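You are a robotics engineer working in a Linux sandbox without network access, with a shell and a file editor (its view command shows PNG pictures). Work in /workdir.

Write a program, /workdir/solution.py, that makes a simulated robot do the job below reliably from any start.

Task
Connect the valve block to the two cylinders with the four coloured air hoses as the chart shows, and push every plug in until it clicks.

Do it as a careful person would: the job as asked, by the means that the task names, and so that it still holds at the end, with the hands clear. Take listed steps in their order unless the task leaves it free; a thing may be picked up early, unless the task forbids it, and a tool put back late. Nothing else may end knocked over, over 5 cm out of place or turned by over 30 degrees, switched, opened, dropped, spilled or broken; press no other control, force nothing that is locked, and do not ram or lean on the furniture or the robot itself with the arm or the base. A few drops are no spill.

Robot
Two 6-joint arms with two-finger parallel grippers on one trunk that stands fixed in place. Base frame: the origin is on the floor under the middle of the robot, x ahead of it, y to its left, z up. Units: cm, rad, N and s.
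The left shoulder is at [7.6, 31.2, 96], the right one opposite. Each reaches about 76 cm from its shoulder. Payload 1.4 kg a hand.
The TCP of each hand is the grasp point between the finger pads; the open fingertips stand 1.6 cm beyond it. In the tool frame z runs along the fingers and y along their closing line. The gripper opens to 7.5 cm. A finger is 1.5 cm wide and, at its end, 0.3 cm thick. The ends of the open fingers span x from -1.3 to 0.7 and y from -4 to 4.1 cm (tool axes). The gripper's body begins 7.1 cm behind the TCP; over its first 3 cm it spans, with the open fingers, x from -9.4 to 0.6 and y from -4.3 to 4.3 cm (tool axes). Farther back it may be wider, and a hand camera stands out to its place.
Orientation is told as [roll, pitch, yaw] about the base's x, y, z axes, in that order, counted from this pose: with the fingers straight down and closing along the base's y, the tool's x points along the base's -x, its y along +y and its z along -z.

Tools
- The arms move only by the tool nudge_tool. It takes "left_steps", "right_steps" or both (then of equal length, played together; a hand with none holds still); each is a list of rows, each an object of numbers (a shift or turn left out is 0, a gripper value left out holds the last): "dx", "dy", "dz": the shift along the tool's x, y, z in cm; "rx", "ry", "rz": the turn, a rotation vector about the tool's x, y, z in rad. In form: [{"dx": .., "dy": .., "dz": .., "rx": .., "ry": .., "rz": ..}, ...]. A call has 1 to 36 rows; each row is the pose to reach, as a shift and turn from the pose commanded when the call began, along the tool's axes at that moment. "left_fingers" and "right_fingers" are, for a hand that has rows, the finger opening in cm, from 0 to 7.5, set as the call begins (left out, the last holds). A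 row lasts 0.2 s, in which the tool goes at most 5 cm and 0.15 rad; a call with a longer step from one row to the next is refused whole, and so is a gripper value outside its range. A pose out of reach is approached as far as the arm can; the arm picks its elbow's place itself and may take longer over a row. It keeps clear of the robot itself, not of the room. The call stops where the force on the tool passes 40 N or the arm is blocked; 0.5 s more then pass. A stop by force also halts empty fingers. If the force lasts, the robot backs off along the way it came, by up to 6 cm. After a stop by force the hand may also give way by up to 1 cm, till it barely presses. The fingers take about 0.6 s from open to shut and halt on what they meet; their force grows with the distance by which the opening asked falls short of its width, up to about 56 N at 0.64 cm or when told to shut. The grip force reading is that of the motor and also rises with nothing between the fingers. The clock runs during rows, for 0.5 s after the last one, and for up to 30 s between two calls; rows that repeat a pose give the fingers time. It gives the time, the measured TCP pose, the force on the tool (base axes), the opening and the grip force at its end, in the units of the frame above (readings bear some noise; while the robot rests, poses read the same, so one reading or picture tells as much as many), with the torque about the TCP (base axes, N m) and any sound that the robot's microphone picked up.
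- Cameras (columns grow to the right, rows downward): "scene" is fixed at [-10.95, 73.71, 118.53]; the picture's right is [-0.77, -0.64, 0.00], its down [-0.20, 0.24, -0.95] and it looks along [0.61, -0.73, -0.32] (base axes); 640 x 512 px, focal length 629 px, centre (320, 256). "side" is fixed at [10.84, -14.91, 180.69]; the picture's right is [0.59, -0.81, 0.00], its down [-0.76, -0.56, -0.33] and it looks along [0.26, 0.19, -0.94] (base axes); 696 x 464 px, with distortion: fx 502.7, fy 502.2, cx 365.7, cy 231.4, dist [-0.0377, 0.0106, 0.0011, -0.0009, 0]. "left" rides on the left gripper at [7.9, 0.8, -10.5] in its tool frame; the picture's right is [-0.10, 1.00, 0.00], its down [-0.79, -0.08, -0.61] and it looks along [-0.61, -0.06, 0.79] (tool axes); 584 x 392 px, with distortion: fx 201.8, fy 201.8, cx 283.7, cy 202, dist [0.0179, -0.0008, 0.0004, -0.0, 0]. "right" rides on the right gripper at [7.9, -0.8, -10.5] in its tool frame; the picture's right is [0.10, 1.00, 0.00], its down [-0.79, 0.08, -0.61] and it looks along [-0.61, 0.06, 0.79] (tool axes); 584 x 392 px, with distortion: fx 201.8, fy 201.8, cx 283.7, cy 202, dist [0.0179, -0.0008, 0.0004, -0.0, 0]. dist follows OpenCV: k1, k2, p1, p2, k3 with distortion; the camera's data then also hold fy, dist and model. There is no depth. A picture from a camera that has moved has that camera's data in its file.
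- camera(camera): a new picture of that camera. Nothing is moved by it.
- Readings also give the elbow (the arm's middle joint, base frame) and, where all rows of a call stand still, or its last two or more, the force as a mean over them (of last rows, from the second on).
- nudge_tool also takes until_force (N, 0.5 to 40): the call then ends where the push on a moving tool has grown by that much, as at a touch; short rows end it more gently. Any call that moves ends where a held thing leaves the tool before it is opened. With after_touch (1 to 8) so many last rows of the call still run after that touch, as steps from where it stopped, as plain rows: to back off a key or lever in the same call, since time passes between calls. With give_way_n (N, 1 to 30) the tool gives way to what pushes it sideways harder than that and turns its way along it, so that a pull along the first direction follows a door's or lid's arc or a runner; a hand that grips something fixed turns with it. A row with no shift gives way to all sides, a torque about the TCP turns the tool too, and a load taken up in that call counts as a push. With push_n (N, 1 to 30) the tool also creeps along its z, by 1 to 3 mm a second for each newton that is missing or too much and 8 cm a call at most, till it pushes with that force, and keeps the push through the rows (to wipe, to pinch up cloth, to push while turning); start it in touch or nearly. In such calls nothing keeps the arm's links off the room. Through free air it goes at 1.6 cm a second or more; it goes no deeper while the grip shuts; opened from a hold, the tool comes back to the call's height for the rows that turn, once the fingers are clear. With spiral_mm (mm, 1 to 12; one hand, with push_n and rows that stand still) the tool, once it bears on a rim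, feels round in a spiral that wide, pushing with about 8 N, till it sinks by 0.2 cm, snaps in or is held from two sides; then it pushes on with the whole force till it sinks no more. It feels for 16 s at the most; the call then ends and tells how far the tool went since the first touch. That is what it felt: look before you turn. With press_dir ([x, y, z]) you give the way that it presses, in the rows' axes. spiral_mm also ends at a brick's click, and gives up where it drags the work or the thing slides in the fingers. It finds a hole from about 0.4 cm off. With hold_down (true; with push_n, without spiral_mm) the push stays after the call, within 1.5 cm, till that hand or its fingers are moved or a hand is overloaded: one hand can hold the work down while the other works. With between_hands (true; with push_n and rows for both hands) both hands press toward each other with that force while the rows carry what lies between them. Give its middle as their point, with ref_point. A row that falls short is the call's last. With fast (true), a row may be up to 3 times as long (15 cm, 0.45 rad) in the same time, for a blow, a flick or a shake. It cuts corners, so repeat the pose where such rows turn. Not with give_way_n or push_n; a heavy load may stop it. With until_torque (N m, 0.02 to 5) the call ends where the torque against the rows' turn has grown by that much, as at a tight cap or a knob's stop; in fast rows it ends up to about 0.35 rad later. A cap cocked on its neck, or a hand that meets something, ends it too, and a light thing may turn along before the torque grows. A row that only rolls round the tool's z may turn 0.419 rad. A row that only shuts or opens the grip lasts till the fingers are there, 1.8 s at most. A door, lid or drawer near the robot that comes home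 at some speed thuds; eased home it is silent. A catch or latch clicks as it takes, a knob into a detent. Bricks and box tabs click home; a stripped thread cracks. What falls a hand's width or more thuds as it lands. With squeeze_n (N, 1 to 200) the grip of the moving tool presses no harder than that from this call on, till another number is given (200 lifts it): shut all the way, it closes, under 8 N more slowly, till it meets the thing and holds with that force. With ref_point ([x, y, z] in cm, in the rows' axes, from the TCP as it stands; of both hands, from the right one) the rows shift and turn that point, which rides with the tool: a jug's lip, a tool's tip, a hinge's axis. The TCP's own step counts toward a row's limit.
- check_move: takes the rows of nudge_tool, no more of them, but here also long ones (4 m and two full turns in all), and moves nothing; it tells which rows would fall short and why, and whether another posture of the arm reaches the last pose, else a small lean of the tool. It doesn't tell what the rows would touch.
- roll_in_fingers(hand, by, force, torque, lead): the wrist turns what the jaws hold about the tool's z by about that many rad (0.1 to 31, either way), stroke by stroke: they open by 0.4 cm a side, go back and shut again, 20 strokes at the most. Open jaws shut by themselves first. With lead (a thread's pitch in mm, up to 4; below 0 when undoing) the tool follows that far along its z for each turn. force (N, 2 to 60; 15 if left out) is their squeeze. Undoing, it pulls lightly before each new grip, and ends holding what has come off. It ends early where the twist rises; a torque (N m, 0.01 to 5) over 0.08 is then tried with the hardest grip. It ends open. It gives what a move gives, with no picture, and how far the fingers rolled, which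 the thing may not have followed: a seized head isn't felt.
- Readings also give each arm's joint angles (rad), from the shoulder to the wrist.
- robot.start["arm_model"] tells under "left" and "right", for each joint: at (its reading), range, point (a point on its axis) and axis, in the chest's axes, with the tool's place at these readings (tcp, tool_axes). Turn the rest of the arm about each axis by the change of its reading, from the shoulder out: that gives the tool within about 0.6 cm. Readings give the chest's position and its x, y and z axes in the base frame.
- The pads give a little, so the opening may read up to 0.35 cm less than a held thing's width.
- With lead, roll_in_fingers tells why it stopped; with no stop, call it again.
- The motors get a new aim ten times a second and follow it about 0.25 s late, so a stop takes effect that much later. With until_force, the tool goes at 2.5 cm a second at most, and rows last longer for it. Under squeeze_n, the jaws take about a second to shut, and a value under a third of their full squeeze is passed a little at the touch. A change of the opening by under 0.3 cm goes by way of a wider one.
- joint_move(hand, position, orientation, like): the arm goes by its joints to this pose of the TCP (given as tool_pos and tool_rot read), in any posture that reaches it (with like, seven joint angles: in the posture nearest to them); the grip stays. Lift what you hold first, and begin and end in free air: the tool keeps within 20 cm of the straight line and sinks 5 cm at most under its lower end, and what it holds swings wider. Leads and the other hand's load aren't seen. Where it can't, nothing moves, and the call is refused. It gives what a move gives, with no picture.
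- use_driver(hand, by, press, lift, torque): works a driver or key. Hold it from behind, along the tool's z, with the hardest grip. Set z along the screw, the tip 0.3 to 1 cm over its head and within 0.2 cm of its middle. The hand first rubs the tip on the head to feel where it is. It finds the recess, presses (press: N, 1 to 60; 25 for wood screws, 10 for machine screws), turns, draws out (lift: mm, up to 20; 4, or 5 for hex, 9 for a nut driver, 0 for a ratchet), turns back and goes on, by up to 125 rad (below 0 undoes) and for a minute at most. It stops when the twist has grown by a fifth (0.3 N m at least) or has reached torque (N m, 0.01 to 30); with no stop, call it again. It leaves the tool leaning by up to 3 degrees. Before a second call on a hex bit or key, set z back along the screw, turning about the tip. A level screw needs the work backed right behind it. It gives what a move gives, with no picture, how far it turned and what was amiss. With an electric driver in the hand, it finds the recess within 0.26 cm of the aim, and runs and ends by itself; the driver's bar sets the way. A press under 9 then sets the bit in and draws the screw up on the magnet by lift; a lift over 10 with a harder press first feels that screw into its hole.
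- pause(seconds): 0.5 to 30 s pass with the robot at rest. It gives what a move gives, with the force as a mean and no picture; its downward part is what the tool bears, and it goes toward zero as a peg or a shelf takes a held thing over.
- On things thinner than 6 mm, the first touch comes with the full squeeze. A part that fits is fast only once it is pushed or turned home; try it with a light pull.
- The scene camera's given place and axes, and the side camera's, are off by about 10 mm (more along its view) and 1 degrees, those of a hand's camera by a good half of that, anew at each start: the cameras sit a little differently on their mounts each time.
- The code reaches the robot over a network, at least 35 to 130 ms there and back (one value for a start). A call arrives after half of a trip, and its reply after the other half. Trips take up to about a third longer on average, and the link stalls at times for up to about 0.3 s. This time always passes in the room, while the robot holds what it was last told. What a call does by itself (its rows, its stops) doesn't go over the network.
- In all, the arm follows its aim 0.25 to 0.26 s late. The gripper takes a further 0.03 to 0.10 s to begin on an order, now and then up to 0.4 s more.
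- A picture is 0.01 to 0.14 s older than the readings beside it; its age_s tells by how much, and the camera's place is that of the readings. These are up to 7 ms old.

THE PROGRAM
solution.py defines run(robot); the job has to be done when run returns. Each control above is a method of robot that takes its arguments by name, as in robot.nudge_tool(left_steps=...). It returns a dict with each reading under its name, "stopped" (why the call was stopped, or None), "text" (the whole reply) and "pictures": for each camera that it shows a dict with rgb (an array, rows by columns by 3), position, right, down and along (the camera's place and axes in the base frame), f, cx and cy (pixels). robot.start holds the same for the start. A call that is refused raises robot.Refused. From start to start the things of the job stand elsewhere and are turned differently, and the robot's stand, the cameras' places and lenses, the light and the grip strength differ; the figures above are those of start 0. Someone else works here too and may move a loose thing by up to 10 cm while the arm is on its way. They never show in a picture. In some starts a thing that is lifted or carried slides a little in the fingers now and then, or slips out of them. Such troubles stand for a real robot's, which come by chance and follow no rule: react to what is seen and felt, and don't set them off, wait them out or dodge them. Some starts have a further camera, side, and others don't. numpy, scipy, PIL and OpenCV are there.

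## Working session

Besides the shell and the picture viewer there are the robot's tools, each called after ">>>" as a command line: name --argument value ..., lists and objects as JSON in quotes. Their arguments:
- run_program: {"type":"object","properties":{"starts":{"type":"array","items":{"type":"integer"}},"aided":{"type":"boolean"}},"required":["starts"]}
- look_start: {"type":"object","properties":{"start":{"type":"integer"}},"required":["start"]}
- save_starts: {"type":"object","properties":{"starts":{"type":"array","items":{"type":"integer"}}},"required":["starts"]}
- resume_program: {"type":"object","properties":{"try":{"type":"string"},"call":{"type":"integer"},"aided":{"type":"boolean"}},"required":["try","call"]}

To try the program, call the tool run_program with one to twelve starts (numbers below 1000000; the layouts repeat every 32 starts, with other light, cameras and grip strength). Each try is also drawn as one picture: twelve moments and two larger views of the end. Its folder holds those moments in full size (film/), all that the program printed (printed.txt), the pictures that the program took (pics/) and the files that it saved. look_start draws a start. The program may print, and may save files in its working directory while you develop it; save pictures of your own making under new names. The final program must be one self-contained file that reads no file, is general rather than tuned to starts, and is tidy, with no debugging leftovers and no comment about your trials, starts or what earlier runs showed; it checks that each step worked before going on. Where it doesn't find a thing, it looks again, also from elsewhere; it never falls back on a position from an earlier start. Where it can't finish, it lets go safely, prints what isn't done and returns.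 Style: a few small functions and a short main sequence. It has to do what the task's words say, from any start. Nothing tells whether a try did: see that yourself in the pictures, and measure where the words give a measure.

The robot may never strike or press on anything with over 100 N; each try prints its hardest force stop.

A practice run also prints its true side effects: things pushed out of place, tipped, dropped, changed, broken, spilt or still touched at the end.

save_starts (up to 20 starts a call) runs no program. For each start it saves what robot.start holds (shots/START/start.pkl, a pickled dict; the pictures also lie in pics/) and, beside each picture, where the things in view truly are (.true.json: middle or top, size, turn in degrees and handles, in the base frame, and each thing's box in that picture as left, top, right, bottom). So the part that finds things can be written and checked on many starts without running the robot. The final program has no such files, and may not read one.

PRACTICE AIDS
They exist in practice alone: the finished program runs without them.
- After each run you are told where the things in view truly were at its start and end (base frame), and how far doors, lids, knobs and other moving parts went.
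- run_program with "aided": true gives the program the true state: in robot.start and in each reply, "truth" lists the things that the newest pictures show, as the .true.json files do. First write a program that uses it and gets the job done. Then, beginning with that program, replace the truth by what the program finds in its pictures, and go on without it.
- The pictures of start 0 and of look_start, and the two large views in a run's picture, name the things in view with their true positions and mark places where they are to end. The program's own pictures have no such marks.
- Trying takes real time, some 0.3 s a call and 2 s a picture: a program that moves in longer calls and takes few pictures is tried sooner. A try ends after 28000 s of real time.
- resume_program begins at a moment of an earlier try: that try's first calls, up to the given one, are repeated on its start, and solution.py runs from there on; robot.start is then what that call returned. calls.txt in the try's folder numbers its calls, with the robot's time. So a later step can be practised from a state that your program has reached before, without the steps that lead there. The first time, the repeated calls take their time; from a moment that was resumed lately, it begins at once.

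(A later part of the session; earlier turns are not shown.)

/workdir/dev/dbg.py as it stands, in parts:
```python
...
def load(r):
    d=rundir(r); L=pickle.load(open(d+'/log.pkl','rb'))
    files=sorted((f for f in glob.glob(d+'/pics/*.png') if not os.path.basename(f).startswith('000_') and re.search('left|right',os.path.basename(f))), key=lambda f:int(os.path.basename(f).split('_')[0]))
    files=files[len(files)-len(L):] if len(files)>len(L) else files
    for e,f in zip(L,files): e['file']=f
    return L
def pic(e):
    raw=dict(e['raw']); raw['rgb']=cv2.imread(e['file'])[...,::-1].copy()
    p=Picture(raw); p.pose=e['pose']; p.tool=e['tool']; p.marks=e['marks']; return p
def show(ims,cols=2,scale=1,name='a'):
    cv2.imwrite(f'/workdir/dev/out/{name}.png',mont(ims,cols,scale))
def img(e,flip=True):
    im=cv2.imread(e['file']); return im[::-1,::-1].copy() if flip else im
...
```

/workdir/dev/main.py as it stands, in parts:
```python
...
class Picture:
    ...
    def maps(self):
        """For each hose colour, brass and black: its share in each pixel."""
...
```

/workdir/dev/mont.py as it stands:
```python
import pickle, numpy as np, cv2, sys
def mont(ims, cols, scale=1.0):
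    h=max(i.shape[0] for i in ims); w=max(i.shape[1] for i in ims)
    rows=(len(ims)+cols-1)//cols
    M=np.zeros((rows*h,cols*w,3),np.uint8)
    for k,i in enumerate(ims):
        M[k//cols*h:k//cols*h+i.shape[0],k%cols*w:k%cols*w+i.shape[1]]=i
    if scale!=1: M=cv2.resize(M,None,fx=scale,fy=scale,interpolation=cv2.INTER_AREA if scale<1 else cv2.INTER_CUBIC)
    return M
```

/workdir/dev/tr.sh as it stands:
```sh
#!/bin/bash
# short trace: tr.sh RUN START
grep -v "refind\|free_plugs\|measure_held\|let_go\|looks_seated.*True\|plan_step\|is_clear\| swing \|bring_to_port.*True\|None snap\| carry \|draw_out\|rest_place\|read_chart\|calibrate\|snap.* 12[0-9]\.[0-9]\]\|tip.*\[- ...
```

```bash
cd /workdir; sed -n 291,560p dev/src/4_job.py
```

```text
        _, start = fit_outline(pic, colour, start, np.array([0.7, 0.15, 0.5, 0.1, 0.002 if fresh else 0.15, 0.002]))
        score, T = max([(score, T)] + [fit_edges(pic, start @ frame(turn=(roll, 0, 0)), fixed) for roll in (0, np.pi / 6)], key=lambda fit: fit[0])
    if score > 0.27:
        arm.held = unrolled(eye @ T)
        return pic


def let_go(arm):
    arm.held = None
    arm.follow([arm.aim] * 3, fingers=OPENING)
    T = arm.pose()
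    arm.go(frame((-0.5, 0, 4)) @ T, above(frame((-3, 0, 4)) @ T))


def aloft(arm, x, y, z, lean):
    """A pose of the hand above a place, turned or drawn in as far as the arm's reach demands."""
    options = [hand_pose((x, y + pull * np.sign(30 * arm.side - y), z), arm.bearing((x, y)) * turn, lean)
               for pull in (0, 3, 6, 9, 12) for turn in (0, 0.3, 0.6, 1)]
    return next((T for T in options if arm.reaches(T)), options[-1])


def draw_out(job, plan):
    """Draws the held plug backwards along the table, from under whatever lies over it; a snag ends that early."""
    arm, plug, grip, _ = plan
    for length in (3.5, 2) if lever(grip) < 1.5 else (9, 6, 3):
        T = frame(-length * plug[:3, 0] * (1, 1, 0) + (0, 0, 0.8)) @ arm.pose()
        if T[0, 3] > -20 and job.fits(arm, T, 0.2):
            arm.go(T, step=0.5, until_force=18)
            return


def carry(arm, there):
    """Brings the hand to a pose, low over the table where the block allows it."""
    here = arm.pose()
    height = 11 if max(here[0, 3], there[0, 3]) < 0 else 20
    arm.go(above(here, 7), above(here, height), above(there, height), there, step=2.5)


def swing(arm, there, landing):
    """Lifts the whole hose over the others by its plug, and lowers it at y = `landing` on the way to a pose."""
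    x, y = arm.pose()[:2, 3]
    arm.go(above(arm.pose(), 8), aloft(arm, min(x, 10), y, 30, 1.2), aloft(arm, min(x, 6), y, 51, 1.75), aloft(arm, -5, y, 51, 1.75))
    arm.go(aloft(arm, -5, landing, 51, 1.75), step=2.5)
    arm.go(*[aloft(arm, -5, landing, 51, 1.75)] * 4, aloft(arm, -5, landing, 40, 1.75), step=1.5)
    arm.go(aloft(arm, -5, landing, 32, 1.4), aloft(arm, -7, (landing + there[1, 3]) / 2, 20, 1.0), there, step=2.5)


def lay_down(job, colour, arm, grip, target):
    """Lays the held plug on a free spot. A hose held far from its plug is kept low, as the plug's weight would kink it."""
    there = rest_place(job, colour, arm, grip, target) @ grip
    if lever(grip) < 6:
        if len(job.open_ports(colour)) == 2 and grip[1, 1] > 0:
            swing(arm, above(there, 6), there[1, 3])
        else:
            carry(arm, above(there, 6))
        arm.go(there, step=1)
    elif max(arm.pose()[0, 3], there[0, 3]) < -1:
        arm.go(above(arm.pose(), 6), above(there, 6), there, step=1.2)
    job.seen[colour] = (arm.pose() @ inv(grip))[:2, 3]


def bring_to_port(job, colour, arm, port):
    """Brings the held plug in front of its port; tells whether the other leg lies on the side of its own port."""
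    there = port_pose(port, -4.5, (0, 1)) @ inv(arm.held)
    span = sum(PORTS[other] - PORTS[port] for other in job.open_ports(colour))
    if not span:
        carry(arm, there)
        return True
    landing = PORTS[port] + span / 6
    swing(arm, above(there, 12), landing)
    others = free_plugs(job, arm.look(), colour)
    job.seen[colour] = others[0][:2, 3] if others else np.array([-7, landing + 6 * np.sign(span)])
    arm.go(there, step=2)
    return (job.seen[colour][1] - PORTS[port]) * np.sign(span) > -2


def push(arm, *strokes):
    """Moves the held plug through poses, each with a force to press with; tells whether nothing blocked the hand."""
    path, offset = [arm.aim], arm.to_read(strokes[0][0] @ inv(arm.held)) @ arm.held @ inv(strokes[0][0])
    for k, (goal, force) in enumerate(strokes):
        last, T = path[-1], arm.strained(offset @ goal @ inv(arm.held), np.array(force, float))
        n = int(np.ceil(max(np.linalg.norm(gap(last, T)[:3]) / (3 if k else 0.35), np.linalg.norm(gap(last, T)[3:]) / 0.13, 0.5)))
        path += [last @ shift(gap(last, T) * i / n) for i in range(1, n + 1)]
    return arm.follow(path[1:])


def tip_in_port(arm, colour, port):
    """The held plug's tip relative to the port's mouth, from a new picture; None if the plug is lost."""
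    pic = measure_held(arm, colour)
    if pic:
        return apply(pic.tool @ arm.held, (PLUG_TIP, 0, 0)) - (0, PORTS[port], PORT_Z)


def line_up(job, colour, arm, port, offset):
    """Creeps up to the port's mouth in steps that all lead forward, so that the joints' friction stays the same.

    It gives up where the plug has slid so far in the fingers that they would meet the block.
    """
    for depth in (-2.8, -2.0, -1.3, -0.8, -0.45):
        arm.go(port_pose(port, depth, offset) @ inv(arm.held), step=0.6)
        if depth in (-2.8, -1.3) and (tip_in_port(arm, colour, port) is None or not job.fits(arm, port_pose(port) @ inv(arm.held), 0.7, 1.9)):
            return False
    return True


def press_home(arm, colour, port):
    """Pushes ever harder and rocks the plug more, for as long as it sits in the hole; tells whether it clicked."""
    for top, rock in ((22, 0), (24, 0.08), (27, 0.14)):
        tip = tip_in_port(arm, colour, port)
        if tip is None or tip[0] < 0.45 and (rock or np.linalg.norm(tip[1:]) > 0.3):
            break
        tilts = rock * np.sin(np.linspace(0, 3 * np.pi, 13 if rock else 3))
        strokes = [(0, force) for force in (4, 10, 15, top - 3)] + [(tilt, top) for tilt in tilts] + [(0, 10), (0, 1)]
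        push(arm, *[(port_pose(port, 1.2, tip[1:]) @ hinge(np.array([2.8, 0, 0]), (0, tilt, 0)), (force, 0, 0)) for tilt, force in strokes])
        if arm.clicked:
            break
    return arm.clicked


def feel_for_hole(arm, port, dy, dz):
    """Sets the tip on the port and stirs it, pressing lightly; tells whether nothing blocked the hand."""
    stir = [(port_pose(port, 0.4, (dy, 0)), (4, 1.5 * np.sin(a), 1.5 * np.cos(a))) for a in np.arange(10) * 2 * np.pi / 5]
    return push(arm, (port_pose(port, 1.0, (dy, dz)), (0, 0, 0)), *stir, *[(port_pose(port, 0.8, (dy, 0)), (f, 0, 0)) for f in (5, 5, 1)])


def back_off(arm, colour, port):
    """Pulls the plug lightly away from the port; tells whether it came, or is fast there after all."""
    push(arm, (port_pose(port, -3.6), (0, 0, 0)))
    tip = tip_in_port(arm, colour, port)
    fast = tip is not None and tip[0] > 1.2
    if fast:
        push(arm, (port_pose(port), (0, 0, 0)))
    return not fast


def plug_in(job, colour, arm, port):
    """Feels for the hole, then pushes the plug home; tells whether it is seated.

    A tip that meets the rim slides downwards as the wrist gives way, so it is aimed above the hole.
    """
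    for dy, dz in ((0, 0.3), (0, 0.5), (0.2, 0.3), (-0.2, 0.3), (0, 0.8), (0, 0), (0.35, 0.5), (-0.35, 0.5)):
        if not line_up(job, colour, arm, port, (dy, dz)):
            break
        unblocked = feel_for_hole(arm, port, dy, dz)
        if arm.clicked or unblocked and press_home(arm, colour, port) or not back_off(arm, colour, port):
            return True
        if not unblocked:
            break
    return False


def deliver(job, colour, plan, target=None):
    """Puts the held plug into its port, or else on the table, and lets go of it."""
    arm, plug, grip, port = plan
    arm.clicked = seated = False
    try:
        draw_out(job, plan)
        seated = port and bring_to_port(job, colour, arm, port) and plug_in(job, colour, arm, port)
        if not seated:
            lay_down(job, colour, arm, grip, target)
        job.failed = []
    except Mishap:
        job.failed.append(above(plug, PLUG_Z) @ grip)
        job.seen[colour] = arm.pose()[:2, 3]
    if seated or port and arm.clicked:
        job.seated.append(port)
    let_go(arm)


def set_aside(job, colour, lower):
    """Lifts a loose hose off the one that lies under it at the place `lower`, and lays it down beside that one."""
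    job.seen.setdefault(colour, lower)
    job.picture, plugs = locate(job, colour)
    outer_first = sorted(plugs, key=lambda plug: -abs(plug[1, 3]))
    plan = plan_move(job, [plug for plug in outer_first if is_clear(job.picture, plug)]) or plan_move(job, outer_first)
    if plan and take(job, colour, plan):
        outer = len(plugs) == 2 and plan.plug is outer_first[0]
        deliver(job, colour, plan, (-4, np.sign(lower[1]) * ((42 if abs(lower[1]) < 37 else 24) + 6 * outer)))


def connect(job, colour):
    """Works on one hose until both its plugs are seated."""
    job.failed = []
    loose = 2 * [other for other in COLOURS if other != colour and len(job.open_ports(other)) == 2]
    for _ in range(16):
        if not job.open_ports(colour):
            return
        job.picture, plugs = locate(job, colour)
        if not job.picture:
            return
        upper = next((other for other in loose if plugs and lies_across(job.picture, other, colour)), None)
        if upper:
            loose.remove(upper)
            set_aside(job, upper, job.seen[colour])
            continue
        plan = plan_step(job, colour, job.picture, plugs)
        if not plan:
            return
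        if take(job, colour, plan):
            deliver(job, colour, plan)


def read_chart(job, arm):
    for x, y, z in ((3, 0, 24), (0, 8, 26), (5, -6, 22), (-4, 0, 28), (6, 12, 24)):
        arm.travel(aloft(arm, x, y * arm.side, z, 1.1), fingers=7.5)
        wiring = read_wiring(arm.look())
        if wiring:
            return wiring
    raise Unfinished('the chart could not be read')


def looks_seated(pic, colour, port):
    error, T = fit_outline(pic, colour, inv(pic.pose) @ port_pose(port), np.array([0.5, 0.01, 0.01, 0.3, 0.002, 0.002]))
    return error < 0.4 and distance(pic.pose @ T, port_pose(port)) < 0.5


def inspect(job):
    """Takes the ports whose plugs are no longer seen in them off the list of seated ones."""
    doubtful = [(colour, port) for colour, ports in job.wiring.items() for port in ports if port in job.seated]
    for y in (10, -10, 0, 18, -18):
        if any(abs(PORTS[port] - y) < 12 for _, port in doubtful):
            pic = view(job, (0, y), 18)
            doubtful = [(colour, port) for colour, port in doubtful if not (pic and looks_seated(pic, colour, port))]
    for _, port in doubtful:
        job.seated.remove(port)


def survey(job):
    for arm in job.arms:
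        calibrate(arm)
        job.wiring = job.wiring or read_chart(job, arm)
        note_hoses(job, view(job, (0, 32 * arm.side), 20, [arm]), [colour for colour in COLOURS if colour not in job.seen])


def withdraw(job):
    for arm in job.arms:
        if arm.held is not None:
            let_go(arm)
        arm.park()


def run(robot):
    job = Job(robot)
    try:
        survey(job)
        for _ in range(3):
            for colour in sorted(COLOURS, key=lambda colour: -np.ptp([PORTS[port] for port in job.wiring[colour]])):
                connect(job, colour)
            inspect(job)
            if len(job.seated) == len(PORTS):
                break
    except (Unfinished, robot.Refused) as reason:
        print('Stopped:', reason)
    withdraw(job)
    missing = [port for port in PORTS if port not in job.seated]
    print('Not connected: port ' + ', '.join(missing) if missing else 'All eight plugs clicked home.')
```

```bash
cd /workdir; cat dev/src/9_trace.py; cat dev/dbg.py; cat dev/sum.sh; cat dev/build.sh
```

```text
# ---- development tracing ----
import pickle, sys, time
np.set_printoptions(precision=2, suppress=True, linewidth=200)
LOG = []
TRACE = open('trace.txt', 'w')
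STACK = []
NOW = {}
def say(*a):
    print(f"{NOW.get('n',0):3d} {NOW.get('time',0):5.0f}", *a, file=TRACE, flush=True)
def brief(v):
    if isinstance(v, np.ndarray) and v.shape == (4, 4):
        return f"<{v[0,3]:.1f} {v[1,3]:.1f} {v[2,3]:.2f} y{np.degrees(heading(v)):.0f} p{np.degrees(np.arcsin(v[2,0])):.0f}>"
    if isinstance(v, Plan): return f"Plan({v.arm.name} {brief(v.plug)} lean {np.arcsin(abs(v.grip[0,2])):.2f} turn {v.grip[1,1]<0} at {v.grip[0,3]:.1f},{v.grip[1,3]:.1f} {v.port})"
    if isinstance(v, (list, tuple)): return '[' + ' '.join(brief(x) for x in v[:4]) + ']'
    if isinstance(v, Arm): return v.name
    if isinstance(v, Picture): return f'pic{v.k}/{v.marks}'
    if isinstance(v, Job): return ''
    if isinstance(v, (float, np.floating)): return f'{v:.2f}'
    return str(v)
def traced(name, extra=None):
    f = globals()[name]
    def g(*a, **k):
        STACK.append(name)
        try: r = f(*a, **k)
        except Mishap:
            if len(STACK) == 2: say('MISHAP in', name)
            raise
        finally: STACK.pop()
        say(' ' * len(STACK) + name, *[brief(x) for x in a], '->', brief(r), extra(a, r) if extra else '')
        return r
    globals()[name] = g
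def true_plugs(colour):
    return ' TRUE ' + ' '.join(f"({t['centre'][0]},{t['centre'][1]},{t['centre'][2]} t{t.get('tilt')})" for t in NOW.get('truth', []) if t['name'] == colour + ' plug') if 'truth' in NOW else ''
for n_ in ('locate', 'plan_step', 'take', 'carry', 'swing', 'bring_to_port', 'is_clear', 'lay_down', 'plug_in', 'study', 'draw_out', 'connect', 'let_go', 'rest_place', 'read_chart', 'looks_seated', 'refind', 'free_plugs', 'inspect', 'set_aside'):
    if n_ in globals(): traced(n_)
traced('calibrate', lambda a, r: f'{a[0].x[:4]} {np.degrees(a[0].x[6:11])} {a[0].x[14:17]}')
traced('measure_held', lambda a, r: f"held {(hand_pose((0,0,0),0,0.65) @ a[0].held)[:3,3]} pitch {np.degrees(np.arcsin((hand_pose((0,0,0),0,0.65) @ a[0].held)[2,0])):.1f} w {a[0].get('grip_width')}")
traced('tip_in_port', lambda a, r: true_plugs(a[1]))
_push = push
def push(arm, *strokes):
    before = apply(arm.pose() @ arm.held, (PLUG_TIP, 0, 0)) - apply(strokes[0][0], (PLUG_TIP, 0, 0)) * [0, 1, 0] - (0, 0, PORT_Z)
    r = _push(arm, *strokes); say('  push from', before, 'F', max(f[0] for _, f in strokes), '->', arm.clicked, arm.get('force')); return r
_go = Arm.go
def go_(self, *goals, **k):
    r = _go(self, *goals, **k)
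    if STACK[-1:] == ['swing'] and SNAP and 30 < goals[-1][2, 3] < 45:
        self.robot.camera(camera='scene'); T = self.pose()
        say('   snap', np.round(T[:3, 3] + (self.x[0], self.x[1], 74), 1), f'yaw {np.degrees(np.arctan2(T[1,2],T[0,2])):.0f}', true_plugs(NOW['colour']))
    return r
Arm.go = go_
SNAP = False
_take = take
def take(job, colour, plan):
    NOW['colour'] = colour; return _take(job, colour, plan)
_look = Arm.look
def look_(self, **k):
    pic = _look(self, **k); pic.k = len(LOG)
    LOG.append(dict(raw=NOW['raw'], pose=pic.pose, tool=pic.tool, marks=pic.marks, arm=self.name, n=NOW['n'], stack=list(STACK), held=None if self.held is None else self.held.copy(), truth=NOW.get('truth'), width=float(self.get('grip_width')), x=self.x.copy()))
    return pic
Arm.look = look_
class Spy:
    def __init__(s, r): s.r = r; s.start = r.start; s.Refused = r.Refused
    def __getattr__(s, name):
        f = getattr(s.r, name)
        def g(**a):
            r = f(**a); NOW['n'] = NOW.get('n', 0) + 1
            if 'time' in r: NOW['time'] = r['time']
            if 'truth' in r: NOW['truth'] = r['truth']
            if name == 'camera':
                raw = dict(r['pictures'][a['camera']]); NOW['raw'] = raw
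            if r.get('stopped') or r.get('heard'): say('   !!', STACK[-1:], r.get('stopped'), r.get('heard'))
            return r
        return g
_run = run
def run(robot):
    t = time.time()
    try: _run(Spy(robot))
    finally:
        for e in LOG: e['raw']['rgb'] = cv2.imencode('.png', e['raw']['rgb'])[1] if False else None
        pickle.dump(LOG, open('log.pkl', 'wb')); print('real', round(time.time() - t), 'cpu', round(time.process_time()))
import sys, pickle, glob, os, json, re
sys.path.insert(0,'/workdir/dev')
import numpy as np, cv2
from main import *
from mont import mont
np.set_printoptions(precision=2, suppress=True, linewidth=200)
def rundir(r):
    if isinstance(r,tuple): return "/workdir/runs/%03d_start%d"%r
    return sorted(glob.glob(f'/workdir/runs/{int(r):03d}_start*'))[0] if str(r).isdigit() else glob.glob('/workdir/runs/'+r+'*')[0]
def load(r):
    d=rundir(r); L=pickle.load(open(d+'/log.pkl','rb'))
    files=sorted((f for f in glob.glob(d+'/pics/*.png') if not os.path.basename(f).startswith('000_') and re.search('left|right',os.path.basename(f))), key=lambda f:int(os.path.basename(f).split('_')[0]))
    files=files[len(files)-len(L):] if len(files)>len(L) else files
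    for e,f in zip(L,files): e['file']=f
    return L
def pic(e):
    raw=dict(e['raw']); raw['rgb']=cv2.imread(e['file'])[...,::-1].copy()
    p=Picture(raw); p.pose=e['pose']; p.tool=e['tool']; p.marks=e['marks']; return p
def show(ims,cols=2,scale=1,name='a'):
    cv2.imwrite(f'/workdir/dev/out/{name}.png',mont(ims,cols,scale))
def img(e,flip=True):
    im=cv2.imread(e['file']); return im[::-1,::-1].copy() if flip else im
class Fake:
    def __init__(s,n): s.start=pickle.load(open(f'/workdir/shots/{n}/start.pkl','rb'))
def fakejob(n=10,y=-2):
    j=Job(Fake(n)); j.wiring={'red': '1B', 'yellow': '2D', 'blue': '3A', 'green': '4C'}
    for a in j.arms: a.x[1]=y
    return j
def overlay(e,T,colour=None,half=45,z=5):
    """T in camera frame"""
    p=pic(e); c=p.pixels(T[:3,3]).astype(int); im=cv2.imread(e['file'])
    M=np.array([[z,0,z*(half-c[0])],[0,z,z*(half-c[1])]],float)
    out=cv2.warpAffine(im,M,(2*half*z,2*half*z),flags=cv2.INTER_CUBIC)
    for part in PARTS:
        q=p.pixels(apply(T,part))*z+M[:,2]; cv2.polylines(out,[cv2.convexHull(q.astype(np.int32))],True,(255,0,255),1)
    outs=[out[::-1,::-1]]
    if colour: outs.append(cv2.warpAffine((np.dstack([p.maps['black'],p.maps[colour],p.maps['brass']])*255).astype(np.uint8),M,(2*half*z,2*half*z))[::-1,::-1])
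    return outs
#!/bin/bash
# unusual events only
/workdir/dev/tr.sh $1 $2 | grep -v "push from\|tip \|snap\|study\| locate\|lay_down" | sed 's/lean //; s/ at / /; s/ -> None//; s/stopped in row.*hand): //; s/; the comm.*//; s/Plan//' | cut -c1-${3:-110}
#!/bin/bash
cd /workdir/dev/src; cat 1_base.py 2_plug.py 3_arm.py 4_job.py > ../main.py
if [ "$1" = final ]; then cp ../main.py /workdir/solution.py; else cat ../main.py 9_trace.py > /workdir/solution.py; fi
python3 -m py_compile /workdir/solution.py
```

```bash
cd /workdir; head -60 runs/030_start8/trace.txt | cut -c1-190
```

```text
 15    20 calibrate left -> None [47.94 -1.91 -0.   -0.08] [-0.87  0.43 -0.53  0.33  0.63] [-0.18  0.28 -0.03]
 17    23 read_chart  left -> {'red': ['1', 'B'], 'yellow': ['2', 'D'], 'green': ['4', 'C'], 'blue': ['3', 'A']} 
 19    27 free_plugs  pic8/14 red -> [] 
 19    27 free_plugs  pic8/14 yellow -> [<1.3 22.8 0.94 y11 p1>] 
 19    27 free_plugs  pic8/14 green -> [<18.5 31.5 0.89 y9 p-1> <19.6 25.4 0.90 y8 p-1>] 
 19    27 free_plugs  pic8/14 blue -> [] 
 34    49 calibrate right -> None [46.55 -2.37 -0.    0.03] [-0.87  0.69  2.33 -0.11 -2.58] [ 0.68  0.13 -1.19]
 36    52 free_plugs  pic16/17 red -> [<9.9 -43.4 1.03 y-1 p-2> <10.1 -37.3 0.90 y-0 p-1>] 
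 36    52 free_plugs  pic16/17 blue -> [<6.5 -28.4 0.96 y-8 p-4> <7.6 -22.3 0.90 y-8 p0>] 
 39    58    free_plugs  pic17/19 yellow -> [<1.3 22.8 0.91 y11 p0> <0.2 29.0 0.89 y10 p0>] 
 39    58   study  yellow -> [pic17/19 [<1.3 22.8 0.91 y11 p0> <0.2 29.0 0.89 y10 p0>]] 
 39    58  locate  yellow -> [pic17/19 [<1.3 22.8 0.91 y11 p0> <0.2 29.0 0.89 y10 p0>]] 
 39    58   is_clear pic17/19 <0.2 29.0 0.89 y10 p0> -> False 
 39    58   is_clear pic17/19 <1.3 22.8 0.91 y11 p0> -> True 
 39    58   is_clear pic17/19 <0.2 29.0 0.89 y10 p0> -> False 
 39    58  plan_step  yellow pic17/19 [<1.3 22.8 0.91 y11 p0> <0.2 29.0 0.89 y10 p0>] -> Plan(left <0.2 29.2 0.90 y12 p0> lean 0.30 turn False at -4.7,0.0 None) 
 43    69  take  yellow Plan(left <0.2 29.2 0.90 y12 p0> lean 0.30 turn False at -4.7,0.0 None) -> True 
 44    74  draw_out  Plan(left <0.2 29.2 0.90 y12 p0> lean 0.30 turn False at -4.7,0.0 None) -> None 
 44    74   rest_place  yellow left <-4.7 0.0 0.50 y180 p-17> None -> <-4.0 31.0 1.10 y0 p0> 
 48    86   swing left <-8.7 31.0 6.00 y180 p-17> 31.00 -> None 
 49    88  lay_down  yellow left <-4.7 0.0 0.50 y180 p-17> None -> None 
 51    92  let_go left -> None 
 53    94    free_plugs  pic18/15 yellow -> [<-3.7 32.2 0.98 y1 p-5>] 
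 55    96    free_plugs  pic19/14 yellow -> [<-4.4 35.4 1.00 y36 p3> <-3.8 32.1 1.01 y0 p-5>] 
 55    96   study  yellow -> [pic19/14 [<-4.4 35.4 1.00 y36 p3> <-3.8 32.1 1.01 y0 p-5>]] 
 55    96  locate  yellow -> [pic19/14 [<-4.4 35.4 1.00 y36 p3> <-3.8 32.1 1.01 y0 p-5>]] 
 55    96   is_clear pic19/14 <-4.4 35.4 1.00 y36 p3> -> False 
 55    96   is_clear pic19/14 <-4.4 35.4 1.00 y36 p3> -> False 
 55    96   is_clear pic19/14 <-3.8 32.1 1.01 y0 p-5> -> False 
 55    96  plan_step  yellow pic19/14 [<-4.4 35.4 1.00 y36 p3> <-3.8 32.1 1.01 y0 p-5>] -> Plan(left <-3.8 31.9 0.90 y0 p0> lean 0.30 turn False at -11.4,0.0 None) 
 59   106  take  yellow Plan(left <-3.8 31.9 0.90 y0 p0> lean 0.30 turn False at -11.4,0.0 None) -> True 
 60   108  draw_out  Plan(left <-3.8 31.9 0.90 y0 p0> lean 0.30 turn False at -11.4,0.0 None) -> None 
 60   108   rest_place  yellow left <-11.4 0.0 0.50 y180 p-17> None -> <-4.0 31.0 1.10 y0 p0> 
 61   111  lay_down  yellow left <-11.4 0.0 0.50 y180 p-17> None -> None 
 63   115  let_go left -> None 
 65   117    free_plugs  pic20/15 yellow -> [<-4.3 31.7 0.98 y4 p-5>] 
 67   119    free_plugs  pic21/15 yellow -> [<-4.4 31.7 1.14 y4 p-6> <-5.8 34.2 1.10 y39 p2>] 
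 67   119   study  yellow -> [pic21/15 [<-4.4 31.7 1.14 y4 p-6> <-5.8 34.2 1.10 y39 p2>]] 
 67   119  locate  yellow -> [pic21/15 [<-4.4 31.7 1.14 y4 p-6> <-5.8 34.2 1.10 y39 p2>]] 
 67   119   is_clear pic21/15 <-5.8 34.2 1.10 y39 p2> -> False 
 67   119   is_clear pic21/15 <-4.4 31.7 1.14 y4 p-6> -> False 
 67   119   is_clear pic21/15 <-5.8 34.2 1.10 y39 p2> -> False 
 67   119  plan_step  yellow pic21/15 [<-4.4 31.7 1.14 y4 p-6> <-5.8 34.2 1.10 y39 p2>] -> Plan(left <-5.8 34.2 0.90 y36 p0> lean 0.30 turn False at -11.1,0.0 None) 
 71   131  take  yellow Plan(left <-5.8 34.2 0.90 y36 p0> lean 0.30 turn False at -11.1,0.0 None) -> True 
 72   134  draw_out  Plan(left <-5.8 34.2 0.90 y36 p0> lean 0.30 turn False at -11.1,0.0 None) -> None 
 72   134   rest_place  yellow left <-11.1 0.0 0.50 y180 p-17> None -> <-4.0 31.0 1.10 y0 p0> 
 73   139  lay_down  yellow left <-11.1 0.0 0.50 y180 p-17> None -> None 
 75   142  let_go left -> None 
 77   144    free_plugs  pic22/16 yellow -> [<-4.4 32.4 0.90 y9 p1>] 
 79   147    free_plugs  pic23/15 yellow -> [<-4.5 29.4 1.00 y-28 p-6> <-4.4 32.4 0.96 y8 p-1>] 
 79   147   study  yellow -> [pic23/15 [<-4.5 29.4 1.00 y-28 p-6> <-4.4 32.4 0.96 y8 p-1>]] 
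 79   147  locate  yellow -> [pic23/15 [<-4.5 29.4 1.00 y-28 p-6> <-4.4 32.4 0.96 y8 p-1>]] 
 79   147   is_clear pic23/15 <-4.4 32.4 0.96 y8 p-1> -> False 
 79   147   is_clear pic23/15 <-4.5 29.4 1.00 y-28 p-6> -> False 
 79   147   is_clear pic23/15 <-4.4 32.4 0.96 y8 p-1> -> False 
 79   147  plan_step  yellow pic23/15 [<-4.5 29.4 1.00 y-28 p-6> <-4.4 32.4 0.96 y8 p-1>] -> Plan(left <-4.3 31.1 0.90 y0 p0> lean 0.30 turn False at -10.0,0.0 None) 
 83   157  take  yellow Plan(left <-4.3 31.1 0.90 y0 p0> lean 0.30 turn False at -10.0,0.0 None) -> True 
 84   159  draw_out  Plan(left <-4.3 31.1 0.90 y0 p0> lean 0.30 turn False at -10.0,0.0 None) -> None 
 84   159   rest_place  yellow left <-10.0 0.0 0.50 y180 p-17> None -> <-4.0 31.0 1.10 y0 p0> 
 85   162  lay_down  yellow left <-10.0 0.0 0.50 y180 p-17> None -> None 
```

```bash
cd /workdir/dev; cat > q.py <<'E'
from dbg import *
L=load((30,8))
show([img(L[k]) for k in (17,18,19,21)],2,1.3)
E
python3 q.py
```

```text
(no output)
```

View /workdir/dev/out/a.png

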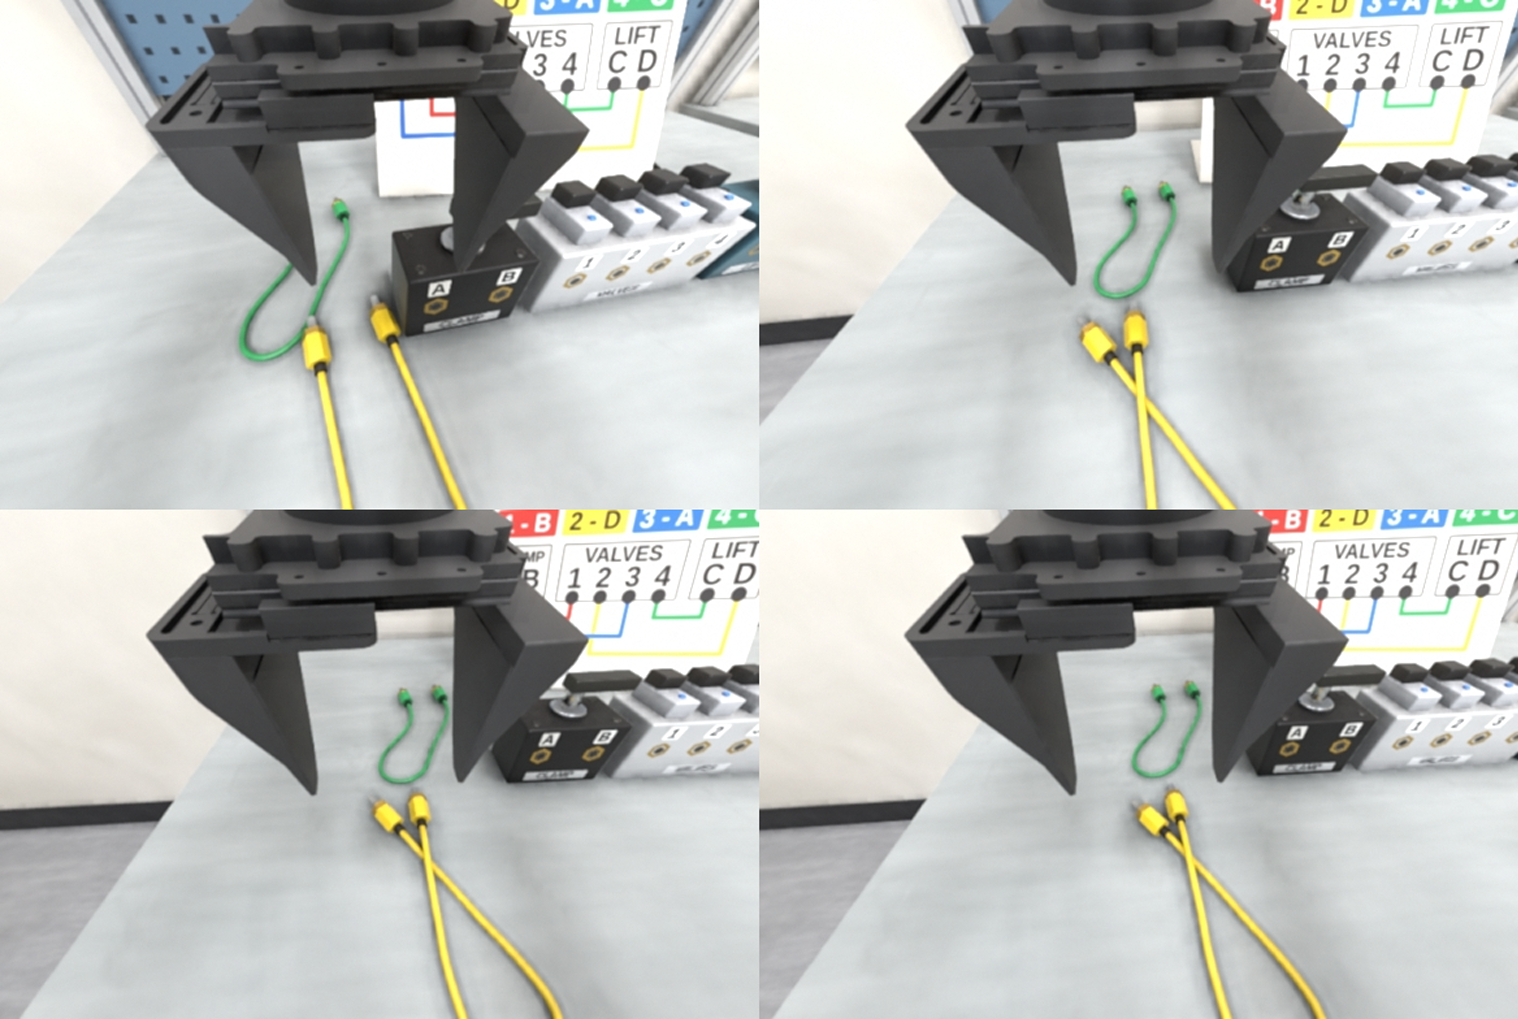

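```bash
cd /workdir; grep -n "connect \|take \|plug_in\|MISHAP\|!!\|looks_seated" runs/030_start15/trace.txt | cut -c1-150 | head -70
```

```text
19: 48    68  take  yellow Plan(left <0.8 23.2 0.93 y-11 p-2> lean 0.55 turn False at -0.4,0.4 None) -> True 
34: 68   102  take  yellow Plan(left <-2.6 39.5 0.91 y-2 p1> lean 0.65 turn False at -0.5,0.0 2) -> True 
46: 85   140    !! ['plug_in'] None snap
48: 85   140  plug_in  yellow left 2 -> True 
58:100   161  take  yellow Plan(right <-6.9 -9.6 0.96 y-35 p3> lean 0.65 turn False at -0.5,0.0 D) -> True 
69:112   184    !! ['plug_in'] None snap
71:112   184  plug_in  yellow right D -> True 
73:114   187 connect  yellow -> None 
83:126   200  take  blue Plan(right <-3.4 -30.3 0.89 y-8 p-1> lean 0.65 turn False at -0.5,0.0 3) -> True 
118:167   270    !! ['plug_in'] None snap
120:167   270  plug_in  blue right 3 -> True 
130:182   292  take  blue Plan(left <-6.5 8.9 0.86 y31 p-0> lean 0.65 turn False at -0.5,0.0 A) -> True 
141:194   315    !! ['plug_in'] None snap
143:194   315  plug_in  blue left A -> True 
145:196   319 connect  blue -> None 
155:209   337  take  red Plan(right <22.4 -38.1 0.97 y10 p-1> lean 0.75 turn False at -0.5,0.0 1) -> True 
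170:228   387    !! ['plug_in'] None snap
172:228   387  plug_in  red right 1 -> True 
182:243   409  take  red Plan(left <-3.6 13.6 0.90 y11 p0> lean 0.75 turn False at -0.5,0.0 B) -> True 
196:257   438    !! ['plug_in'] None snap
198:257   438  plug_in  red left B -> True 
200:259   441 connect  red -> None 
210:271   455  take  green Plan(left <14.1 29.4 0.93 y-46 p2> lean 0.65 turn False at -0.5,0.0 4) -> True 
222:288   495    !! ['plug_in'] None snap
224:288   495  plug_in  green left 4 -> True 
250:333   558  take  green Plan(right <-3.7 -17.8 0.90 y-36 p0> lean 0.30 turn False at -13.0,0.0 None) -> True 
268:355   592  take  green Plan(right <-8.5 -17.5 0.96 y-37 p5> lean 0.65 turn False at -0.5,0.0 C) -> False 
275:361   602  take  green Plan(right <-8.6 -17.5 1.00 y-39 p5> lean 0.65 turn False at -0.5,0.0 C) -> False 
282:367   612  take  green Plan(right <-8.5 -17.5 0.94 y-37 p5> lean 0.30 turn False at -0.3,0.0 None) -> False 
289:373   621  take  green Plan(right <-8.6 -17.5 0.98 y-38 p5> lean 0.30 turn False at -0.3,0.0 None) -> False 
297:384   635  take  green Plan(right <-8.6 -17.5 0.96 y-38 p4> lean 0.28 turn False at -0.3,-0.1 None) -> True 
309:395   654  take  green Plan(right <-4.9 -13.7 0.97 y-177 p2> lean 0.60 turn True at 0.5,-0.0 None) -> False 
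316:401   662  take  green Plan(right <-5.3 -13.8 1.57 y-177 p3> lean 0.60 turn True at 0.5,-0.0 None) -> False 
323:407   670  take  green Plan(right <-5.0 -13.7 1.10 y-179 p3> lean 0.64 turn True at 0.5,0.3 None) -> False 
330:413   678  take  green Plan(right <-5.1 -13.7 1.27 y-179 p3> lean 0.64 turn True at 0.5,0.3 None) -> False 
338:424   692  take  green Plan(right <-5.4 -13.8 1.62 y178 p2> lean 0.52 turn True at 0.4,-0.2 None) -> True 
352:440   717  take  green Plan(right <-2.3 -10.8 0.93 y10 p-2> lean 0.85 turn False at -0.7,0.0 C) -> True 
467:552   917  plug_in  green right C -> True 
469:554   920 connect  green -> None 
470:557   927  looks_seated pic187/12 red 1 -> True 
471:557   927  looks_seated pic187/12 red B -> True 
472:557   927  looks_seated pic187/12 yellow 2 -> True 
473:557   927  looks_seated pic187/12 yellow D -> True 
474:557   927  looks_seated pic187/12 green 4 -> True 
475:557   927  looks_seated pic187/12 green C -> False 
476:557   927  looks_seated pic187/12 blue 3 -> True 
477:557   927  looks_seated pic187/12 blue A -> True 
478:560   934  looks_seated pic188/12 green C -> False 
479:562   937  looks_seated pic189/11 green C -> False 
481:562   937 connect  yellow -> None 
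482:562   937 connect  blue -> None 
483:562   937 connect  red -> None 
490:568   946  take  green Plan(right <-4.7 -13.1 0.87 y-2 p0> lean 0.65 turn False at -0.5,0.0 C) -> False 
497:574   954  take  green Plan(right <-4.7 -13.1 0.89 y-2 p1> lean 0.65 turn False at -0.5,0.0 C) -> False 
505:585   966  take  green Plan(right <-4.6 -13.1 0.93 y-2 p2> lean 0.55 turn False at -0.4,-0.2 None) -> True 
515:596   989  take  green Plan(right <-1.8 -2.3 0.90 y24 p0> lean 0.30 turn False at -13.9,0.0 None) -> True 
524:606  1012  take  green Plan(right <-1.5 -1.8 0.90 y24 p0> lean 0.30 turn False at -13.7,0.0 None) -> True 
533:616  1036  take  green Plan(right <-1.7 -1.9 0.90 y24 p0> lean 0.30 turn False at -13.9,0.0 None) -> True 
542:626  1058  take  green Plan(right <-1.7 -1.7 0.90 y24 p0> lean 0.30 turn False at -13.9,0.0 None) -> True 
551:636  1082  take  green Plan(right <-1.6 -1.7 0.90 y24 p0> lean 0.30 turn False at -13.8,0.0 None) -> True 
560:646  1106  take  green Plan(right <-1.8 -1.6 0.90 y24 p0> lean 0.30 turn False at -13.8,0.0 None) -> True 
569:656  1129  take  green Plan(right <-1.7 -1.7 0.90 y24 p0> lean 0.30 turn False at -14.0,0.0 None) -> True 
578:666  1150  take  green Plan(right <-1.6 -1.6 0.90 y24 p0> lean 0.30 turn False at -14.0,0.0 None) -> True 
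587:676  1174  take  green Plan(right <-1.8 -1.7 0.90 y24 p0> lean 0.30 turn False at -13.9,0.0 None) -> True 
596:686  1196  take  green Plan(right <-1.7 -1.7 0.90 y24 p0> lean 0.30 turn False at -13.9,0.0 None) -> True 
605:696  1217  take  green Plan(right <-1.9 -2.2 0.90 y24 p0> lean 0.30 turn False at -13.8,0.0 None) -> True 
614:706  1239  take  green Plan(right <-1.6 -1.7 0.90 y24 p0> lean 0.30 turn False at -14.0,0.0 None) -> True 
623:716  1262  take  green Plan(right <-1.8 -1.6 0.90 y24 p0> lean 0.30 turn False at -13.4,0.0 None) -> True 
628:720  1272 connect  green -> None 
629:723  1279  looks_seated pic211/12 red 1 -> True 
```

```bash
cd /workdir; sed -n 211,300p runs/030_start15/trace.txt | cut -c1-150 | grep -v "push from\|let_go\|measure_held"
```

```text
272   458  draw_out  Plan(left <14.1 29.4 0.93 y-46 p2> lean 0.65 turn False at -0.5,0.0 4) -> None 
276   473   swing left <-8.7 -6.2 12.00 y-180 p-38> -7.45 -> None 
277   473   free_plugs  pic88/15 green -> [<-8.1 -16.2 1.06 y-18 p1>] 
278   479  bring_to_port  green left 4 -> True 
280   481   tip_in_port left green 4 -> [-2.97  0.36  0.15]  TRUE (42.0,-7.9,78.8 t90) (40.5,-18.0,75.0 t90)
283   483   tip_in_port left green 4 -> [-1.22 -0.09  0.27]  TRUE (43.7,-8.3,78.9 t91) (40.8,-17.9,74.9 t90)
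287   490   tip_in_port left green 4 -> [ 0.91 -0.04 -0.15]  TRUE (45.8,-8.3,78.5 t91) (41.7,-18.7,74.9 t90)
288   495    !! ['plug_in'] None snap
288   495  plug_in  green left 4 -> True 
293   506    free_plugs  pic92/9 green -> [] 
295   508    free_plugs  pic93/9 green -> [] 
297   510    free_plugs  pic94/12 green -> [] 
297   510   study  green -> [None []] 
299   511   free_plugs  pic95/12 green -> [] 
301   514   free_plugs  pic96/8 green -> [] 
303   516   free_plugs  pic97/12 green -> [<-6.3 -16.9 0.93 y-25 p2>] 
305   519    free_plugs  pic98/10 green -> [] 
307   521    free_plugs  pic99/8 green -> [] 
309   523    free_plugs  pic100/10 green -> [] 
309   523   study  green -> [None []] 
311   525   free_plugs  pic101/9 green -> [] 
313   528   free_plugs  pic102/11 green -> [<-6.2 -17.1 0.93 y-114 p-2>] 
315   532    free_plugs  pic103/10 green -> [] 
317   533    free_plugs  pic104/8 green -> [] 
319   535    free_plugs  pic105/10 green -> [] 
319   535   study  green -> [None []] 
321   538   free_plugs  pic106/7 green -> [<-6.4 -17.0 0.97 y-27 p2>] 
323   541    free_plugs  pic107/10 green -> [] 
325   543    free_plugs  pic108/9 green -> [] 
327   545    free_plugs  pic109/10 green -> [] 
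327   545   study  green -> [None []] 
329   548  locate  green -> [pic110/11 []] 
329   548  plan_step  green pic110/11 [] -> Plan(right <-3.7 -17.8 0.90 y-36 p0> lean 0.30 turn False at -13.0,0.0 None) 
333   558  take  green Plan(right <-3.7 -17.8 0.90 y-36 p0> lean 0.30 turn False at -13.0,0.0 None) -> True 
334   561  draw_out  Plan(right <-3.7 -17.8 0.90 y-36 p0> lean 0.30 turn False at -13.0,0.0 None) -> None 
334   561   rest_place  green right <-13.0 0.0 0.50 y180 p-17> None -> <-4.6 -10.6 1.10 y0 p0> 
335   566  lay_down  green right <-13.0 0.0 0.50 y180 p-17> None -> None 
339   571    free_plugs  pic111/10 green -> [] 
341   573    free_plugs  pic112/8 green -> [] 
343   575    free_plugs  pic113/12 green -> [] 
343   575   study  green -> [None []] 
345   577   free_plugs  pic114/12 green -> [] 
347   580   free_plugs  pic115/12 green -> [] 
349   583   free_plugs  pic116/8 green -> [<-8.6 -17.5 0.93 y-39 p2>] 
351   585    free_plugs  pic117/9 green -> [<-8.5 -17.5 0.96 y-37 p5>] 
351   585   study  green -> [pic117/9 [<-8.5 -17.5 0.96 y-37 p5>]] 
351   585  locate  green -> [pic117/9 [<-8.5 -17.5 0.96 y-37 p5>]] 
351   585  plan_step  green pic117/9 [<-8.5 -17.5 0.96 y-37 p5>] -> Plan(right <-8.5 -17.5 0.96 y-37 p5> lean 0.65 turn False at -0.5,0.0 C) 
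353   589   refind pic118/8 green <-8.5 -17.5 0.96 y-37 p5> 1 -> None 
355   592  take  green Plan(right <-8.5 -17.5 0.96 y-37 p5> lean 0.65 turn False at -0.5,0.0 C) -> False 
357   595    free_plugs  pic119/9 green -> [<-8.6 -17.5 1.00 y-39 p5>] 
357   595   study  green -> [pic119/9 [<-8.6 -17.5 1.00 y-39 p5>]] 
357   595  locate  green -> [pic119/9 [<-8.6 -17.5 1.00 y-39 p5>]] 
357   595  plan_step  green pic119/9 [<-8.6 -17.5 1.00 y-39 p5>] -> Plan(right <-8.6 -17.5 1.00 y-39 p5> lean 0.65 turn False at -0.5,0.0 C) 
359   599   refind pic120/8 green <-8.6 -17.5 1.00 y-39 p5> 1 -> None 
361   602  take  green Plan(right <-8.6 -17.5 1.00 y-39 p5> lean 0.65 turn False at -0.5,0.0 C) -> False 
363   605    free_plugs  pic121/9 green -> [<-8.5 -17.5 0.94 y-37 p5>] 
363   605   study  green -> [pic121/9 [<-8.5 -17.5 0.94 y-37 p5>]] 
363   605  locate  green -> [pic121/9 [<-8.5 -17.5 0.94 y-37 p5>]] 
363   605  plan_step  green pic121/9 [<-8.5 -17.5 0.94 y-37 p5>] -> Plan(right <-8.5 -17.5 0.94 y-37 p5> lean 0.30 turn False at -0.3,0.0 None) 
365   608   refind pic122/7 green <-8.5 -17.5 0.94 y-37 p5> 1 -> None 
367   612  take  green Plan(right <-8.5 -17.5 0.94 y-37 p5> lean 0.30 turn False at -0.3,0.0 None) -> False 
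369   614    free_plugs  pic123/9 green -> [<-8.6 -17.5 0.98 y-38 p5>] 
369   614   study  green -> [pic123/9 [<-8.6 -17.5 0.98 y-38 p5>]] 
369   614  locate  green -> [pic123/9 [<-8.6 -17.5 0.98 y-38 p5>]] 
369   614  plan_step  green pic123/9 [<-8.6 -17.5 0.98 y-38 p5>] -> Plan(right <-8.6 -17.5 0.98 y-38 p5> lean 0.30 turn False at -0.3,0.0 None) 
371   618   refind pic124/7 green <-8.6 -17.5 0.98 y-38 p5> 1 -> None 
373   621  take  green Plan(right <-8.6 -17.5 0.98 y-38 p5> lean 0.30 turn False at -0.3,0.0 None) -> False 
375   624    free_plugs  pic125/9 green -> [<-8.6 -17.5 0.96 y-38 p4>] 
375   624   study  green -> [pic125/9 [<-8.6 -17.5 0.96 y-38 p4>]] 
375   624  locate  green -> [pic125/9 [<-8.6 -17.5 0.96 y-38 p4>]] 
375   624  plan_step  green pic125/9 [<-8.6 -17.5 0.96 y-38 p4>] -> Plan(right <-8.6 -17.5 0.96 y-38 p4> lean 0.28 turn False at -0.3,-0.1 None) 
377   626   refind pic126/8 green <-8.6 -17.5 0.96 y-38 p4> 1 -> <-8.5 -17.4 0.84 y-36 p1> 
379   628   refind pic127/4 green <-8.5 -17.4 0.84 y-36 p1> 1 -> <-8.4 -17.5 0.80 y-37 p0> 
381   629   refind pic128/5 green <-8.4 -17.5 0.80 y-37 p0> 0 -> <-8.4 -17.5 0.74 y-37 p0> 
384   635  take  green Plan(right <-8.6 -17.5 0.96 y-38 p4> lean 0.28 turn False at -0.3,-0.1 None) -> True 
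385   637  draw_out  Plan(right <-8.6 -17.5 0.96 y-38 p4> lean 0.28 turn False at -0.3,-0.1 None) -> None 
385   637   rest_place  green right <-0.3 -0.1 0.70 y-157 p-17> None -> <-7.6 -10.6 1.10 y0 p0> 
386   641   carry right <-7.8 -10.8 6.00 y-157 p-17> -> None 
```

```bash
cd /workdir/dev; cat > q.py <<'E'
from dbg import *
L=load((30,15))
ims=[]
for k in (92,94,117,118):
    p=pic(L[k]); ims+= [img(L[k]), (np.dstack([p.maps['black'],p.maps['green'],p.maps['brass']])*255).astype(np.uint8)[::-1,::-1]]
show(ims,4,0.8)
E
python3 q.py
```

```text
(no output)
```

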